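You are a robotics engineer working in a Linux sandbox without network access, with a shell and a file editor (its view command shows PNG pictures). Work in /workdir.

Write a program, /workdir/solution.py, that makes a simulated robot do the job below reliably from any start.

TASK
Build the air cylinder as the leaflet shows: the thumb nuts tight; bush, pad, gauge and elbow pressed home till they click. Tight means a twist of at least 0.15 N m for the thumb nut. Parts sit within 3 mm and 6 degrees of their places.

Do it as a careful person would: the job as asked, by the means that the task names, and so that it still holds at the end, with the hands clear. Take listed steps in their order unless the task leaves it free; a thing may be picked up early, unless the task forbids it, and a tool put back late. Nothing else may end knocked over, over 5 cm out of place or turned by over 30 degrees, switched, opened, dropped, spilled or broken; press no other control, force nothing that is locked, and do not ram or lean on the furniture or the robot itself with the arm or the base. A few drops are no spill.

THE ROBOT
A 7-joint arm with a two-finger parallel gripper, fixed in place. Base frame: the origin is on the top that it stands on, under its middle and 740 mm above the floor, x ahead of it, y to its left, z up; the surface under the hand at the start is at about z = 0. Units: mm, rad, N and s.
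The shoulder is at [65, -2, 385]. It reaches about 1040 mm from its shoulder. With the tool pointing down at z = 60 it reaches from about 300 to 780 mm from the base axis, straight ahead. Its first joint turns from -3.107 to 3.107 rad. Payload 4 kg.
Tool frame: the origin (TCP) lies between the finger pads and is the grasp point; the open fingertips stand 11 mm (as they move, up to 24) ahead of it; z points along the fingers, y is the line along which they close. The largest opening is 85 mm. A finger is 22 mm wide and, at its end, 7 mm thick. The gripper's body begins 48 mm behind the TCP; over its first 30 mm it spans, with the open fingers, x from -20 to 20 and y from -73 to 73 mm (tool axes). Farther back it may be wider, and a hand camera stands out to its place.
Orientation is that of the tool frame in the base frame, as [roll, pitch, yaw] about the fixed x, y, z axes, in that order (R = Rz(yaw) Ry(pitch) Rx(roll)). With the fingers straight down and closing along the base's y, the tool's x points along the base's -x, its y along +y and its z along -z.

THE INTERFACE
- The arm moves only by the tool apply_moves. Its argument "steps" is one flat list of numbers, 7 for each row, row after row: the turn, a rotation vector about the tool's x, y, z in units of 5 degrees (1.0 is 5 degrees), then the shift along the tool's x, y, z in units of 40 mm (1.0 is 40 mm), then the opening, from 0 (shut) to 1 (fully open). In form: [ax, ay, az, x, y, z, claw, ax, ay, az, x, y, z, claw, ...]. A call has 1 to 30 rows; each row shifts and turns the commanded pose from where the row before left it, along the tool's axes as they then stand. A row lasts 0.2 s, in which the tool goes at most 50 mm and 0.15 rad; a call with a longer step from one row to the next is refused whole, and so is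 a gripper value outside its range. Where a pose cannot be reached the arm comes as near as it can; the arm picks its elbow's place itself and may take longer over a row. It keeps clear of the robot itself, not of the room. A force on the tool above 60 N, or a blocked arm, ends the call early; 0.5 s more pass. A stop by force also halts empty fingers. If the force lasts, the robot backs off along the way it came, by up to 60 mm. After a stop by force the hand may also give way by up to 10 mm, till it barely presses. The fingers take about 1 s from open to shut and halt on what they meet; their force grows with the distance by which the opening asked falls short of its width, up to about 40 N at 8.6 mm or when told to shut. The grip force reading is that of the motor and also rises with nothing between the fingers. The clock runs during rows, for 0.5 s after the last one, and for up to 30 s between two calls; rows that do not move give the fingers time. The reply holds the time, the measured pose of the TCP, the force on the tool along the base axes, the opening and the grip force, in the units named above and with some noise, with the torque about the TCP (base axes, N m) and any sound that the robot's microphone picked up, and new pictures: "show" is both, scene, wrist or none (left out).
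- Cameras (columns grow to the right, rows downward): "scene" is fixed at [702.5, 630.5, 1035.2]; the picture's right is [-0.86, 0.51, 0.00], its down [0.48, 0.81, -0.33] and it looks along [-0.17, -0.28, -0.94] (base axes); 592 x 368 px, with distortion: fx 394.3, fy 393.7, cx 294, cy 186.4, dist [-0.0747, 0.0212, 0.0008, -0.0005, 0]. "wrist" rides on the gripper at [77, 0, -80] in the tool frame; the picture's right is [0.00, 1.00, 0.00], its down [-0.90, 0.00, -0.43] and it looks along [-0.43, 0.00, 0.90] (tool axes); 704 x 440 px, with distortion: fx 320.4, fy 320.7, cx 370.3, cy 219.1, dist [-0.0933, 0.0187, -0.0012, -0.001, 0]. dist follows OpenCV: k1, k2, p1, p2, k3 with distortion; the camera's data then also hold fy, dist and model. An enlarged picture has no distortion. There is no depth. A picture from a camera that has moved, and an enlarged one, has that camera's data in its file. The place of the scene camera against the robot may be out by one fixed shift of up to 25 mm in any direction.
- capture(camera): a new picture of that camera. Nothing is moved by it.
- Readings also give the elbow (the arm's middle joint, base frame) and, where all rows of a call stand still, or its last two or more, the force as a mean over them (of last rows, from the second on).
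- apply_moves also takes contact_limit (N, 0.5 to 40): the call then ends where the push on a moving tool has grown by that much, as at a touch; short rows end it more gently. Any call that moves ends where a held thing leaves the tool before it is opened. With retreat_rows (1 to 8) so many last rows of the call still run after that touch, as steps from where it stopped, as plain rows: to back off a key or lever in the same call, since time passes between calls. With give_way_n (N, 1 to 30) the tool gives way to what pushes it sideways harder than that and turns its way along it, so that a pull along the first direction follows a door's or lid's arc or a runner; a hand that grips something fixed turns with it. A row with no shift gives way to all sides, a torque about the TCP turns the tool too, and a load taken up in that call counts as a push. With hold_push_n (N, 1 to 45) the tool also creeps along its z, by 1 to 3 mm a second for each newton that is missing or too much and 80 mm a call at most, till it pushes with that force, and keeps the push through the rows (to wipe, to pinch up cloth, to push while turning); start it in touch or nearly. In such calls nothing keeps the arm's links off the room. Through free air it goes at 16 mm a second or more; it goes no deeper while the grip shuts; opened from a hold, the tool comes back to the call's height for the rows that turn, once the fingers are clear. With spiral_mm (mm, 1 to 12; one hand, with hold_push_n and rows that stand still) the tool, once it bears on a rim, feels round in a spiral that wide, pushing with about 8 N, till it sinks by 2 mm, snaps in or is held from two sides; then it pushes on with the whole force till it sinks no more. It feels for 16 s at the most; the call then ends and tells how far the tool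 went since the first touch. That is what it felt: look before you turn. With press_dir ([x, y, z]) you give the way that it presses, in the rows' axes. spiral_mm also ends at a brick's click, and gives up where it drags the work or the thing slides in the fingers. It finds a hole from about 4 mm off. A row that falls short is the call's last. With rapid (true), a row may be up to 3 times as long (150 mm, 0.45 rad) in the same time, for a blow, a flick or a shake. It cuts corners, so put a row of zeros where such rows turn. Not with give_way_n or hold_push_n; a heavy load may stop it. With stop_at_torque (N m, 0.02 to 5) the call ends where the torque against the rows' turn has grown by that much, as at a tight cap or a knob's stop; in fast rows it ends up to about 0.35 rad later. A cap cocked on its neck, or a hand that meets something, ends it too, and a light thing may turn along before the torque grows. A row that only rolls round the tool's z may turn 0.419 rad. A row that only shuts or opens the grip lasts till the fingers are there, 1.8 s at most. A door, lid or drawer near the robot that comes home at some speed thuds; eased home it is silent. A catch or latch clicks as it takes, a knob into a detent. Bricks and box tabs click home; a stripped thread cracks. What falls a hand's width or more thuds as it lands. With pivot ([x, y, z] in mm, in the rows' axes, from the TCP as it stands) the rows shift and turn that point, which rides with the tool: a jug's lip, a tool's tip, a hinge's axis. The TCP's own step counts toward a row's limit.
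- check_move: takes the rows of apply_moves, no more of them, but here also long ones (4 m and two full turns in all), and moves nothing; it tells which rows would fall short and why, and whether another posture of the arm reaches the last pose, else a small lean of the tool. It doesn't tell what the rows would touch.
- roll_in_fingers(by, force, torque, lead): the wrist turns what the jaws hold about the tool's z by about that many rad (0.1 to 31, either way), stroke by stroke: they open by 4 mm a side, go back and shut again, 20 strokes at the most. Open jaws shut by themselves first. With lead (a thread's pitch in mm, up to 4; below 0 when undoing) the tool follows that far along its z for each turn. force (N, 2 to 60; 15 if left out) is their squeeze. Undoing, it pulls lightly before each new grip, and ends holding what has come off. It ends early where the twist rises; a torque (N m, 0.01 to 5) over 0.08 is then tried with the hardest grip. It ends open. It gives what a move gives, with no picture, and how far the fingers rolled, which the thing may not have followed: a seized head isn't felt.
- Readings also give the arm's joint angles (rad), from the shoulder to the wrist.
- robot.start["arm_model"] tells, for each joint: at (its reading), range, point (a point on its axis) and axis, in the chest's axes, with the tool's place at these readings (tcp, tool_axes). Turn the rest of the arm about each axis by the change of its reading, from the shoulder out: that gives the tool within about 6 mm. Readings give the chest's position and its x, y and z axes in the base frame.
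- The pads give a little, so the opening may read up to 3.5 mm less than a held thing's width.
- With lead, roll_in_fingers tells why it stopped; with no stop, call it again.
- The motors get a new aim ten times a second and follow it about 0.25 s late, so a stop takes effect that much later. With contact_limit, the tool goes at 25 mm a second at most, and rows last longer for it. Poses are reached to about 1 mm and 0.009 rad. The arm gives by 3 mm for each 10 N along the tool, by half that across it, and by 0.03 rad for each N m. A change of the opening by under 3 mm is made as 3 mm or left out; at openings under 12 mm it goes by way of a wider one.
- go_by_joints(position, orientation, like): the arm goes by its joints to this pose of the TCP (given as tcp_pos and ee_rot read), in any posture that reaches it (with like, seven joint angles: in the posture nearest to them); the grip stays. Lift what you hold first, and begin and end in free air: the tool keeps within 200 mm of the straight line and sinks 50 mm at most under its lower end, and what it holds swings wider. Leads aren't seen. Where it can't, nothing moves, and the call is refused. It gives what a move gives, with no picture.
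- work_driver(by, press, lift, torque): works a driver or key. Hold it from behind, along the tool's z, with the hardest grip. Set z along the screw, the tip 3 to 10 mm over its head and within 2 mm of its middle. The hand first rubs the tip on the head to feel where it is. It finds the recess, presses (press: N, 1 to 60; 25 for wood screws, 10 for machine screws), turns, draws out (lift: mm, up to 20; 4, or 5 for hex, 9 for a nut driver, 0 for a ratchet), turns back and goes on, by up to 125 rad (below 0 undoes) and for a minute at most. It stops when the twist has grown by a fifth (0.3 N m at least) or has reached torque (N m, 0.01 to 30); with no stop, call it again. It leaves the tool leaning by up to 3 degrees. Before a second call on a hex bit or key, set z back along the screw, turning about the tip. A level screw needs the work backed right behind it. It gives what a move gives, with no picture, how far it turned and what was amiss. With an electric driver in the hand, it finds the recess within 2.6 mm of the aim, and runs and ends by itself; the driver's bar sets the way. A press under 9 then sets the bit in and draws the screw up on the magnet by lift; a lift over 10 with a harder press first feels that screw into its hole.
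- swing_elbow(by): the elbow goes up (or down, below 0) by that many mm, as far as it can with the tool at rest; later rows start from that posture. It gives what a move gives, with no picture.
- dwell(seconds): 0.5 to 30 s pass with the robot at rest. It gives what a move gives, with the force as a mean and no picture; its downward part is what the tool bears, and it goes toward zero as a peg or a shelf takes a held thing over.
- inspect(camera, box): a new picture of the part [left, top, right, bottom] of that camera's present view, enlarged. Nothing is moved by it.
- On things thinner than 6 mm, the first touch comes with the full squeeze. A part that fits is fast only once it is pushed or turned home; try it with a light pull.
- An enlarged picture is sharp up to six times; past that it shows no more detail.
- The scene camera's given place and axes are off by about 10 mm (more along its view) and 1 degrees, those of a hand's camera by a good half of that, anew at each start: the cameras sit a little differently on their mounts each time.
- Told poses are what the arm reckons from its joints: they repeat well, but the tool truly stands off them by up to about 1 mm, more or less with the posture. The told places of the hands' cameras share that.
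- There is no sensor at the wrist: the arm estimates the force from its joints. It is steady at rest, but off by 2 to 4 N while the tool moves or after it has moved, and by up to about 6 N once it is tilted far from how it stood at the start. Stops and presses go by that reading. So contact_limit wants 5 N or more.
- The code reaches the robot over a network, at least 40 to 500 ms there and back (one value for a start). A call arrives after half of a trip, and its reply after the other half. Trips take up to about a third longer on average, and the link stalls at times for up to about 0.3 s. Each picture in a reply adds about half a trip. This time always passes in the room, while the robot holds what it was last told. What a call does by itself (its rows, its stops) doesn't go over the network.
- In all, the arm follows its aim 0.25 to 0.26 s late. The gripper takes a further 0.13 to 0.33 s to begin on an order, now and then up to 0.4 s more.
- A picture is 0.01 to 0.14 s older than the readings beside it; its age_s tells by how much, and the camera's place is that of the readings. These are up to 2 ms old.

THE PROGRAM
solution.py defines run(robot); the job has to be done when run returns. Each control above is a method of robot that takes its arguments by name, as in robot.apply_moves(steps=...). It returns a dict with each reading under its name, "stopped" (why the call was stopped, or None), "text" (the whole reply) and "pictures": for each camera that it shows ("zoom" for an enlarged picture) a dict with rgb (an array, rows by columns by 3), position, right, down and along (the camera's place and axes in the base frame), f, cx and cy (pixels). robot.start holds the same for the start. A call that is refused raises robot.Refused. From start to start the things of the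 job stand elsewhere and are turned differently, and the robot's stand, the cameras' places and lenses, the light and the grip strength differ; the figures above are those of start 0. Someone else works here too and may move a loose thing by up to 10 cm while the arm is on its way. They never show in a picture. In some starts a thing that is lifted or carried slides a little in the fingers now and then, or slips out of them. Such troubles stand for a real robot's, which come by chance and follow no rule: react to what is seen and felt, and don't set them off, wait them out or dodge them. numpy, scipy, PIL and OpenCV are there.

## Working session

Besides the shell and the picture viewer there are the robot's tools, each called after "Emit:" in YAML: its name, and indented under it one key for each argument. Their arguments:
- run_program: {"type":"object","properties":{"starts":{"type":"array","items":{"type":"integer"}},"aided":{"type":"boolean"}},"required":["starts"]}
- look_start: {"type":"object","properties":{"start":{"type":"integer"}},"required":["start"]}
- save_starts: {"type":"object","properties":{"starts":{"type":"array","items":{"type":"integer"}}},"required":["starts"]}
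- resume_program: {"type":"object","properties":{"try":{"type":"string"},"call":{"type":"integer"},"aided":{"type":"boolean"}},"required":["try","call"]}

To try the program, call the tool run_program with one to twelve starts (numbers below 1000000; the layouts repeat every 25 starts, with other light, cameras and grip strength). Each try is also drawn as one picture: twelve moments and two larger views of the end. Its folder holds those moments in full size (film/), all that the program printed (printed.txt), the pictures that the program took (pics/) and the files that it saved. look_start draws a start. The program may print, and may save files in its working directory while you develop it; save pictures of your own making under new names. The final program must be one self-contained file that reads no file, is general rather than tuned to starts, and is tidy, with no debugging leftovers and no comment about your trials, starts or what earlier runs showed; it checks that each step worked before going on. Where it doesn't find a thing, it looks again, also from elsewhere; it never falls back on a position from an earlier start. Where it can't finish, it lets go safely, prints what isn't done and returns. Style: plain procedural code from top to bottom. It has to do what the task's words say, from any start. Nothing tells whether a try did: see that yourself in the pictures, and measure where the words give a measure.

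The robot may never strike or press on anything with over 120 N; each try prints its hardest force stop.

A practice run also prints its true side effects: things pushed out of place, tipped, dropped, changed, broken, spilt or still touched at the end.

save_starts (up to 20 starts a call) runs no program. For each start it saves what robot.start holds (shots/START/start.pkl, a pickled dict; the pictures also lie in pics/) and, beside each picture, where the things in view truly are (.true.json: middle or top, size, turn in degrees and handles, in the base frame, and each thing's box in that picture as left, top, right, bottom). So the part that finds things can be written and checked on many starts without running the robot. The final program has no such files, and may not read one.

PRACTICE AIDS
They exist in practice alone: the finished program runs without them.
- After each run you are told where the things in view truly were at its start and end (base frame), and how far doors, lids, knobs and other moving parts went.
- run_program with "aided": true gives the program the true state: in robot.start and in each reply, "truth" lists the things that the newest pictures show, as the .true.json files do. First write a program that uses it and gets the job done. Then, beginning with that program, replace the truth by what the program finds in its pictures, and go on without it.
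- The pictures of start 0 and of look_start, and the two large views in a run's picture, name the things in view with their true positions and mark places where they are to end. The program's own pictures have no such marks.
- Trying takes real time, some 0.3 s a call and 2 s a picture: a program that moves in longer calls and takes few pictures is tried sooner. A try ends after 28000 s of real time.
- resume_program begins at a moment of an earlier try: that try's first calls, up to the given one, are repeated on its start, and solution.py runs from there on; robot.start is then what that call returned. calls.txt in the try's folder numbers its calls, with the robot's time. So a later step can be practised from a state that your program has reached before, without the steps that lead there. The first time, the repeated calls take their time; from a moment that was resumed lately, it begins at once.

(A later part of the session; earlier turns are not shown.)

Emit:
run_program:
  starts: [401,402,403,404,405,406,407,408,409,410]

```text
start 401: the program ran to its end; ended at 2791 s after 1378 calls; force stops 0; side effects: none; picture: runs/050_start401/film.png
truly, at the start (base frame, mm): clear barrel middle [399.0, 201.0, 39.0], turned 48.0 degrees; piston middle [353.0, 388.0, 66.0], turned 167.0 degrees; stop tube middle [0.0, 441.0, 10.0], turned 167.0 degrees; bumper ring middle [291.0, 392.0, 5.0], turned 119.0 degrees; return spring middle [222.0, 97.0, 22.0], turned -86.0 degrees; front cap middle [742.0, 283.0, 17.0], turned 76.0 degrees; thumb nut middle [644.0, 83.0, 11.0], turned -16.0 degrees; thumb nut middle [410.0, 386.0, 11.0], turned 82.0 degrees; thumb nut middle [362.0, 56.0, 11.0], turned 21.0 degrees; thumb nut middle [626.0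, 484.0, 11.0], turned -156.0 degrees; guide bush middle [280.0, 183.0, 13.0], turned 14.0 degrees; rod pad middle [543.0, 137.0, 10.0], turned 178.0 degrees; small gauge middle [565.0, 275.0, 26.0], turned 89.0 degrees; port elbow middle [491.0, 105.0, 19.0], turned -27.0 degrees
truly, at the end (base frame, mm): clear barrel middle [370.0, 276.0, 65.0], turned 134.0 degrees; piston middle [371.0, 277.0, 102.0], turned 117.0 degrees; front cap middle [371.0, 276.0, 111.0], turned 0.0 degrees; thumb nut middle [339.0, 308.0, 126.0], turned 14.0 degrees; thumb nut middle [401.0, 308.0, 126.0], turned 137.0 degrees; thumb nut middle [339.0, 246.0, 126.0], turned -44.0 degrees; thumb nut middle [401.0, 246.0, 126.0], turned 82.0 degrees; guide bush middle [371.0, 276.0, 125.0], turned 1.0 degrees; rod pad middle [371.0, 277.0, 168.0], turned -150.0 degrees; port elbow middle [446.0, 271.0, 39.0], turned -2.0 degrees; nut board middle [584.0, 304.0, 11.0], turned -3.0 degrees; air cylinder leaflet middle [373.0, 594.0, 133.0], turned 0.0 degrees; piston board middle [148.0, 287.0, 14.0], turned 0.0 degrees
Trying again: the piston was not brought into its seat.
Trying again: the nut slipped out of the fingers.
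Trying again: the nut slipped out of the fingers.
Trying again: the nut slipped out of the fingers.
Trying again: the bush slipped out of the fingers.
Trying again: the gauge slipped out of the fingers.
Trying again: the gauge slipped out of the fingers.
The air cylinder is built.

start 402: the program ran to its end; ended at 1941 s after 887 calls; force stops 0; side effects: none; picture: runs/050_start402/film.png
truly, at the start (base frame, mm): clear barrel middle [503.0, 32.0, 35.0], turned -96.0 degrees; piston middle [635.0, 248.0, 66.0], turned -49.0 degrees; stop tube middle [536.0, 270.0, 10.0], turned 8.0 degrees; bumper ring middle [464.0, 100.0, 5.0], turned -31.0 degrees; return spring middle [859.0, 243.0, 31.0], turned 125.0 degrees; front cap middle [210.0, -8.0, 18.0], turned -5.0 degrees; thumb nut middle [475.0, 209.0, 19.0], turned -41.0 degrees; thumb nut middle [372.0, 153.0, 20.0], turned -51.0 degrees; thumb nut middle [575.0, 318.0, 11.0], turned 101.0 degrees; thumb nut middle [604.0, 73.0, 11.0], turned -9.0 degrees; guide bush middle [867.0, 57.0, 13.0], turned 131.0 degrees; rod pad middle [235.0, 356.0, 10.0], turned -79.0 degrees; small gauge middle [465.0, 286.0, 17.0], turned 143.0 degrees; port elbow middle [308.0, 300.0, 9.0], turned 45.0 degrees; air cylinder leaflet middle [547.0, -131.0, 133.0], turned 179.0 degrees; nut board middle [295.0, 132.0, 11.0], turned -162.0 degrees
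truly, at the end (base frame, mm): front cap middle [530.0, 173.0, 111.0], turned 0.0 degrees; thumb nut middle [561.0, 204.0, 126.0], turned 133.0 degrees; thumb nut middle [561.0, 142.0, 126.0], turned -110.0 degrees; thumb nut middle [499.0, 204.0, 126.0], turned 45.0 degrees; thumb nut middle [499.0, 142.0, 126.0], turned -47.0 degrees; guide bush middle [530.0, 173.0, 125.0], turned 135.0 degrees; rod pad middle [530.0, 173.0, 168.0], turned -124.0 degrees; small gauge middle [606.0, 173.0, 37.0], turned 98.0 degrees; port elbow middle [454.0, 178.0, 39.0], turned -179.0 degrees; nut board middle [295.0, 132.0, 11.0], turned -162.0 degrees; air cylinder leaflet middle [547.0, -131.0, 133.0], turned 179.0 degrees; piston board middle [778.0, 244.0, 14.0], turned -177.0 degrees
The air cylinder is built.

start 403: the program ran to its end; ended at 2100 s after 930 calls; force stops 0; side effects: none; picture: runs/050_start403/film.png
truly, at the start (base frame, mm): clear barrel middle [322.0, -164.0, 44.0], turned 158.0 degrees; piston middle [503.0, 21.0, 66.0], turned -49.0 degrees; stop tube middle [686.0, -106.0, 10.0], turned -84.0 degrees; bumper ring middle [462.0, 193.0, 5.0], turned 177.0 degrees; return spring middle [672.0, -173.0, 22.0], turned 20.0 degrees; front cap middle [631.0, -364.0, 28.0], turned -37.0 degrees; thumb nut middle [473.0, -182.0, 11.0], turned -59.0 degrees; thumb nut middle [445.0, -289.0, 11.0], turned 126.0 degrees; thumb nut middle [585.0, -435.0, 11.0], turned -103.0 degrees; thumb nut middle [688.0, -296.0, 20.0], turned -164.0 degrees; guide bush middle [465.0, 5.0, 13.0], turned 84.0 degrees; rod pad middle [591.0, -513.0, 10.0], turned 68.0 degrees; small gauge middle [857.0, -358.0, 17.0], turned 142.0 degrees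; port elbow middle [841.0, -226.0, 19.0], turned 131.0 degrees
truly, at the end (base frame, mm): clear barrel middle [563.0, -172.0, 65.0], turned 145.0 degrees; piston middle [564.0, -172.0, 102.0], turned -67.0 degrees; front cap middle [564.0, -172.0, 111.0], turned -45.0 degrees; thumb nut middle [520.0, -172.0, 126.0], turned 7.0 degrees; thumb nut middle [607.0, -172.0, 126.0], turned 108.0 degrees; thumb nut middle [564.0, -128.0, 126.0], turned -136.0 degrees; thumb nut middle [564.0, -216.0, 126.0], turned 150.0 degrees; guide bush middle [564.0, -172.0, 125.0], turned 144.0 degrees; rod pad middle [564.0, -172.0, 168.0], turned 99.0 degrees; small gauge middle [510.0, -118.0, 37.0], turned 80.0 degrees; port elbow middle [614.0, -229.0, 39.0], turned -44.0 degrees; nut board middle [727.0, -321.0, 11.0], turned -45.0 degrees; air cylinder leaflet middle [753.0, 81.0, 133.0], turned -46.0 degrees; piston board middle [327.0, -75.0, 14.0], turned -59.0 degrees
The air cylinder is built.

start 404: the program ran to its end; ended at 1985 s after 976 calls; force stops 0; side effects: none; picture: runs/050_start404/film.png
truly, at the start (base frame, mm): clear barrel middle [407.0, 53.0, 35.0], turned -34.0 degrees; piston middle [256.0, 206.0, 75.0], turned 138.0 degrees; stop tube middle [218.0, 455.0, 10.0], turned -1.0 degrees; bumper ring middle [150.0, 448.0, 5.0], turned -165.0 degrees; return spring middle [439.0, 432.0, 22.0], turned -142.0 degrees; front cap middle [601.0, 12.0, 17.0], turned 80.0 degrees; thumb nut middle [481.0, 192.0, 11.0], turned 140.0 degrees; thumb nut middle [677.0, 280.0, 20.0], turned 70.0 degrees; thumb nut middle [517.0, 385.0, 11.0], turned -130.0 degrees; thumb nut middle [557.0, 106.0, 11.0], turned 106.0 degrees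; guide bush middle [351.0, 322.0, 21.0], turned -37.0 degrees; rod pad middle [572.0, 433.0, 10.0], turned -156.0 degrees; small gauge middle [744.0, 343.0, 17.0], turned -63.0 degrees; port elbow middle [704.0, 213.0, 18.0], turned 68.0 degrees; nut board middle [642.0, 287.0, 11.0], turned 0.0 degrees
truly, at the end (base frame, mm): clear barrel middle [420.0, 276.0, 65.0], turned -33.0 degrees; piston middle [421.0, 276.0, 102.0], turned 138.0 degrees; front cap middle [421.0, 276.0, 111.0], turned 90.0 degrees; thumb nut middle [389.0, 246.0, 126.0], turned 165.0 degrees; thumb nut middle [389.0, 308.0, 126.0], turned 58.0 degrees; thumb nut middle [451.0, 308.0, 126.0], turned -160.0 degrees; thumb nut middle [451.0, 246.0, 126.0], turned 49.0 degrees; guide bush middle [421.0, 276.0, 125.0], turned -158.0 degrees; rod pad middle [421.0, 276.0, 168.0], turned 159.0 degrees; small gauge middle [344.0, 277.0, 37.0], turned -63.0 degrees; port elbow middle [496.0, 271.0, 39.0], turned 0.0 degrees; nut board middle [642.0, 287.0, 11.0], turned 0.0 degrees; air cylinder leaflet middle [409.0, 589.0, 133.0], turned -1.0 degrees; piston board middle [198.0, 287.0, 14.0], turned 0.0 degrees
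Trying again: the nut slipped out of the fingers.
The air cylinder is built.

start 405: the program ran to its end; ended at 1934 s after 972 calls; force stops 0; side effects: none; picture: runs/050_start405/film.png
truly, at the start (base frame, mm): clear barrel middle [188.0, 376.0, 44.0], turned -22.0 degrees; piston middle [417.0, 135.0, 66.0], turned 33.0 degrees; stop tube middle [248.0, 417.0, 19.0], turned -7.0 degrees; bumper ring middle [450.0, 435.0, 5.0], turned -19.0 degrees; return spring middle [563.0, 131.0, 22.0], turned -15.0 degrees; front cap middle [668.0, 401.0, 26.0], turned 72.0 degrees; thumb nut middle [867.0, 190.0, 11.0], turned 51.0 degrees; thumb nut middle [466.0, 305.0, 19.0], turned 88.0 degrees; thumb nut middle [639.0, 297.0, 11.0], turned 87.0 degrees; thumb nut middle [822.0, 439.0, 11.0], turned -172.0 degrees; guide bush middle [177.0, 301.0, 13.0], turned 14.0 degrees; rod pad middle [692.0, 262.0, 19.0], turned 102.0 degrees; small gauge middle [548.0, 163.0, 17.0], turned 113.0 degrees; port elbow middle [510.0, 437.0, 19.0], turned 89.0 degrees
truly, at the end (base frame, mm): clear barrel middle [521.0, 277.0, 65.0], turned -98.0 degrees; piston middle [521.0, 276.0, 102.0], turned 48.0 degrees; front cap middle [520.0, 276.0, 111.0], turned 90.0 degrees; thumb nut middle [489.0, 308.0, 126.0], turned -10.0 degrees; thumb nut middle [551.0, 308.0, 126.0], turned -106.0 degrees; thumb nut middle [489.0, 246.0, 126.0], turned 72.0 degrees; thumb nut middle [551.0, 246.0, 126.0], turned 163.0 degrees; guide bush middle [521.0, 276.0, 125.0], turned -153.0 degrees; rod pad middle [521.0, 276.0, 168.0], turned 87.0 degrees; port elbow middle [596.0, 271.0, 39.0], turned 2.0 degrees; nut board middle [742.0, 287.0, 11.0],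 turned 0.0 degrees; air cylinder leaflet middle [492.0, 578.0, 133.0], turned -2.0 degrees; piston board middle [283.0, 324.0, 14.0], turned 8.0 degrees
The air cylinder is built.

start 406: the program ran to its end; ended at 1994 s after 894 calls; force stops 0; side effects: none; picture: runs/050_start406/film.png
truly, at the start (base frame, mm): clear barrel middle [586.0, 298.0, 35.0], turned 171.0 degrees; piston middle [633.0, 301.0, 59.0], turned 65.0 degrees; stop tube middle [564.0, 106.0, 10.0], turned 143.0 degrees; bumper ring middle [754.0, 35.0, 5.0], turned 134.0 degrees; return spring middle [598.0, 45.0, 22.0], turned 1.0 degrees; front cap middle [423.0, 248.0, 20.0], turned 85.0 degrees; thumb nut middle [466.0, 131.0, 19.0], turned -46.0 degrees; thumb nut middle [586.0, 233.0, 11.0], turned -95.0 degrees; thumb nut middle [314.0, -14.0, 11.0], turned 168.0 degrees; thumb nut middle [418.0, 109.0, 11.0], turned 130.0 degrees; guide bush middle [515.0, 15.0, 13.0], turned -63.0 degrees; rod pad middle [208.0, -47.0, 10.0], turned 40.0 degrees; small gauge middle [304.0, 302.0, 17.0], turned -141.0 degrees; port elbow middle [207.0, 304.0, 19.0], turned 42.0 degrees; nut board middle [308.0, 163.0, 11.0], turned -180.0 degrees
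truly, at the end (base frame, mm): front cap middle [529.0, 173.0, 111.0], turned 90.0 degrees; thumb nut middle [561.0, 204.0, 126.0], turned -107.0 degrees; thumb nut middle [499.0, 142.0, 126.0], turned -118.0 degrees; thumb nut middle [499.0, 204.0, 126.0], turned 122.0 degrees; thumb nut middle [561.0, 142.0, 126.0], turned 15.0 degrees; guide bush middle [529.0, 173.0, 125.0], turned 177.0 degrees; rod pad middle [530.0, 173.0, 168.0], turned 39.0 degrees; small gauge middle [606.0, 173.0, 37.0], turned 173.0 degrees; port elbow middle [454.0, 178.0, 39.0], turned -180.0 degrees; nut board middle [308.0, 163.0, 11.0], turned -180.0 degrees; air cylinder leaflet middle [567.0, -134.0, 133.0], turned -180.0 degrees; piston board middle [797.0, 209.0, 14.0], turned -174.0 degrees
The air cylinder is built.

start 407: the program ran to its end; ended at 2023 s after 1016 calls; force stops 0; side effects: none; picture: runs/050_start407/film.png
truly, at the start (base frame, mm): clear barrel middle [294.0, -180.0, 35.0], turned 52.0 degrees; piston middle [294.0, 290.0, 14.0], turned 26.0 degrees; stop tube middle [559.0, -38.0, 10.0], turned -143.0 degrees; bumper ring middle [357.0, -126.0, 5.0], turned 92.0 degrees; return spring middle [494.0, -230.0, 22.0], turned -143.0 degrees; front cap middle [376.0, -283.0, 17.0], turned 136.0 degrees; thumb nut middle [862.0, -174.0, 11.0], turned 15.0 degrees; thumb nut middle [421.0, -202.0, 11.0], turned -172.0 degrees; thumb nut middle [556.0, 55.0, 11.0], turned -12.0 degrees; thumb nut middle [628.0, -52.0, 11.0], turned -161.0 degrees; guide bush middle [482.0, 138.0, 13.0], turned -25.0 degrees; rod pad middle [765.0, -305.0, 10.0], turned -96.0 degrees; small gauge middle [698.0, -187.0, 26.0], turned -120.0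 degrees; port elbow middle [545.0, -343.0, 9.0], turned 20.0 degrees
truly, at the end (base frame, mm): clear barrel middle [492.0, -101.0, 65.0], turned 38.0 degrees; piston middle [493.0, -101.0, 102.0], turned -34.0 degrees; return spring middle [493.0, -102.0, 72.0], turned -117.0 degrees; front cap middle [493.0, -101.0, 111.0], turned 135.0 degrees; thumb nut middle [493.0, -57.0, 126.0], turned 136.0 degrees; thumb nut middle [449.0, -101.0, 126.0], turned 171.0 degrees; thumb nut middle [493.0, -145.0, 126.0], turned 43.0 degrees; thumb nut middle [537.0, -101.0, 126.0], turned 153.0 degrees; guide bush middle [493.0, -101.0, 125.0], turned 35.0 degrees; rod pad middle [493.0, -101.0, 168.0], turned -67.0 degrees; port elbow middle [543.0, -159.0, 39.0], turned -44.0 degrees; nut board middle [657.0, -251.0, 11.0], turned -45.0 degrees; air cylinder leaflet middle [718.0, 107.0, 133.0], turned -46.0 degrees; piston board middle [313.0, 69.0, 14.0], turned -57.0 degrees
The air cylinder is built.

start 408: the program ran to its end; ended at 1926 s after 905 calls; force stops 0; side effects: none; picture: runs/050_start408/film.png
truly, at the start (base frame, mm): clear barrel middle [491.0, -213.0, 39.0], turned 97.0 degrees; piston middle [621.0, -58.0, 66.0], turned 145.0 degrees; stop tube middle [484.0, 111.0, 10.0], turned -59.0 degrees; bumper ring middle [348.0, -142.0, 14.0], turned 128.0 degrees; return spring middle [421.0, -12.0, 31.0], turned -89.0 degrees; front cap middle [460.0, -381.0, 17.0], turned 55.0 degrees; thumb nut middle [939.0, -227.0, 11.0], turned 177.0 degrees; thumb nut middle [562.0, -401.0, 11.0], turned 90.0 degrees; thumb nut middle [664.0, -556.0, 11.0], turned 21.0 degrees; thumb nut middle [690.0, -74.0, 11.0], turned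 143.0 degrees; guide bush middle [378.0, 77.0, 22.0], turned -86.0 degrees; rod pad middle [761.0, -127.0, 10.0], turned -67.0 degrees; small gauge middle [674.0, -173.0, 17.0], turned 115.0 degrees; port elbow middle [576.0, -294.0, 9.0], turned 116.0 degrees; piston board middle [348.0, -46.0, 14.0], turned -56.0 degrees
truly, at the end (base frame, mm): clear barrel middle [564.0, -172.0, 65.0], turned 50.0 degrees; piston middle [564.0, -172.0, 102.0], turned 160.0 degrees; front cap middle [563.0, -172.0, 111.0], turned 45.0 degrees; thumb nut middle [564.0, -216.0, 126.0], turned 132.0 degrees; thumb nut middle [607.0, -172.0, 126.0], turned 93.0 degrees; thumb nut middle [564.0, -128.0, 126.0], turned -161.0 degrees; thumb nut middle [520.0, -172.0, 126.0], turned -167.0 degrees; guide bush middle [563.0, -172.0, 125.0], turned -149.0 degrees; rod pad middle [564.0, -172.0, 168.0], turned -127.0 degrees; small gauge middle [510.0, -118.0, 37.0], turned -156.0 degrees; port elbow middle [614.0, -229.0, 39.0], turned -45.0 degrees; nut board middle [728.0, -322.0, 11.0], turned -45.0 degrees; air cylinder leaflet middle [780.0, 44.0, 133.0], turned -45.0 degrees; piston board middle [348.0, -46.0, 14.0], turned -56.0 degrees
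The air cylinder is built.

start 409: the program ran to its end; ended at 2157 s after 889 calls; force stops 0; side effects: none; picture: runs/050_start409/film.png
truly, at the start (base frame, mm): clear barrel middle [606.0, -7.0, 35.0], turned 53.0 degrees; piston middle [474.0, 74.0, 66.0], turned -21.0 degrees; stop tube middle [300.0, 20.0, 19.0], turned -98.0 degrees; bumper ring middle [510.0, -287.0, 5.0], turned 177.0 degrees; return spring middle [439.0, -194.0, 22.0], turned -1.0 degrees; front cap middle [912.0, -233.0, 18.0], turned -12.0 degrees; thumb nut middle [716.0, -511.0, 11.0], turned -30.0 degrees; thumb nut middle [465.0, -245.0, 11.0], turned -159.0 degrees; thumb nut middle [607.0, -93.0, 11.0], turned -16.0 degrees; thumb nut middle [649.0, -220.0, 19.0], turned 117.0 degrees; guide bush middle [330.0, 66.0, 22.0], turned -21.0 degrees; rod pad middle [673.0, -288.0, 19.0], turned -138.0 degrees; small gauge middle [688.0, -172.0, 17.0], turned -163.0 degrees; port elbow middle [573.0, -444.0, 19.0], turned -143.0 degrees; solenoid coil middle [332.0, 204.0, 22.0], turned -45.0 degrees; solenoid coil middle [288.0, 160.0, 22.0], turned -45.0 degrees
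truly, at the end (base frame, mm): clear barrel middle [564.0, -172.0, 65.0], turned 113.0 degrees; piston middle [564.0, -173.0, 102.0], turned -52.0 degrees; front cap middle [563.0, -172.0, 111.0], turned 45.0 degrees; thumb nut middle [564.0, -128.0, 126.0], turned 120.0 degrees; thumb nut middle [564.0, -216.0, 126.0], turned 143.0 degrees; thumb nut middle [520.0, -172.0, 126.0], turned -137.0 degrees; thumb nut middle [607.0, -172.0, 126.0], turned 71.0 degrees; guide bush middle [564.0, -172.0, 125.0], turned -5.0 degrees; rod pad middle [564.0, -173.0, 168.0], turned -124.0 degrees; small gauge middle [510.0, -118.0, 37.0], turned 32.0 degrees; port elbow middle [613.0, -229.0, 39.0], turned -46.0 degrees; nut board middle [745.0, -303.0, 11.0], turned -45.0 degrees; air cylinder leaflet middle [787.0, 45.0, 133.0], turned -46.0 degrees; piston board middle [332.0, -55.0, 14.0], turned -33.0 degrees
The air cylinder is built.

start 410: the program ran to its end; ended at 1628 s after 612 calls; force stops 0; side effects: ac nut3 on the floor; picture: runs/050_start410/film.png
truly, at the start (base frame, mm): clear barrel middle [38.0, 400.0, 40.0], turned -125.0 degrees; piston middle [285.0, 400.0, 66.0], turned 137.0 degrees; stop tube middle [213.0, 58.0, 10.0], turned -109.0 degrees; bumper ring middle [160.0, 224.0, 14.0], turned 155.0 degrees; return spring middle [297.0, 171.0, 22.0], turned -135.0 degrees; front cap middle [453.0, 133.0, 17.0], turned 93.0 degrees; thumb nut middle [357.0, 401.0, 11.0], turned 66.0 degrees; thumb nut middle [547.0, 477.0, 11.0], turned 53.0 degrees; thumb nut middle [357.0, 353.0, 11.0], turned 21.0 degrees; thumb nut middle [342.0, 193.0, 11.0], turned 87.0 degrees; guide bush middle [157.0, 384.0, 22.0], turned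 128.0 degrees; rod pad middle [607.0, 217.0, 19.0], turned -91.0 degrees; small gauge middle [429.0, 402.0, 17.0], turned -150.0 degrees; port elbow middle [302.0, 242.0, 17.0], turned 82.0 degrees; nut board middle [605.0, 282.0, 11.0], turned -6.0 degrees
truly, at the end (base frame, mm): piston middle [371.0, 276.0, 102.0], turned 168.0 degrees; front cap middle [371.0, 277.0, 111.0], turned 90.0 degrees; thumb nut middle [401.0, 308.0, 127.0], turned 109.0 degrees; thumb nut middle [401.0, 246.0, 127.0], turned 121.0 degrees; thumb nut middle [339.0, 246.0, 127.0], turned 2.0 degrees; guide bush middle [157.0, 384.0, 22.0], turned 128.0 degrees; rod pad middle [607.0, 217.0, 19.0], turned -91.0 degrees; small gauge middle [429.0, 402.0, 17.0], turned -150.0 degrees; port elbow middle [331.0, 63.0, 9.0], turned -30.0 degrees; valve island leaflet middle [-335.0, 561.0, 133.0], turned 0.0 degrees; solenoid coil middle [-131.0, 379.0, 22.0], turned 0.0 degrees; solenoid coil middle [-131.0, 317.0, 22.0], turned 0.0 degrees; solenoid coil middle [-59.0, 379.0, 22.0], turned 0.0 degrees; solenoid coil middle [-59.0, 317.0, 22.0], turned 0.0 degrees; green coil cap middle [-145.0, 255.0, 16.0], turned 0.0 degrees; coil board middle [-95.0, 287.0, 11.0], turned 0.0 degrees
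Trying again: the spring slipped out of the fingers.
Trying again: the nut slipped out of the fingers.
Stopped: no nut was found within reach.
Not done: nut, bush, pad, gauge, elbow, tightening the thumb nuts.
```

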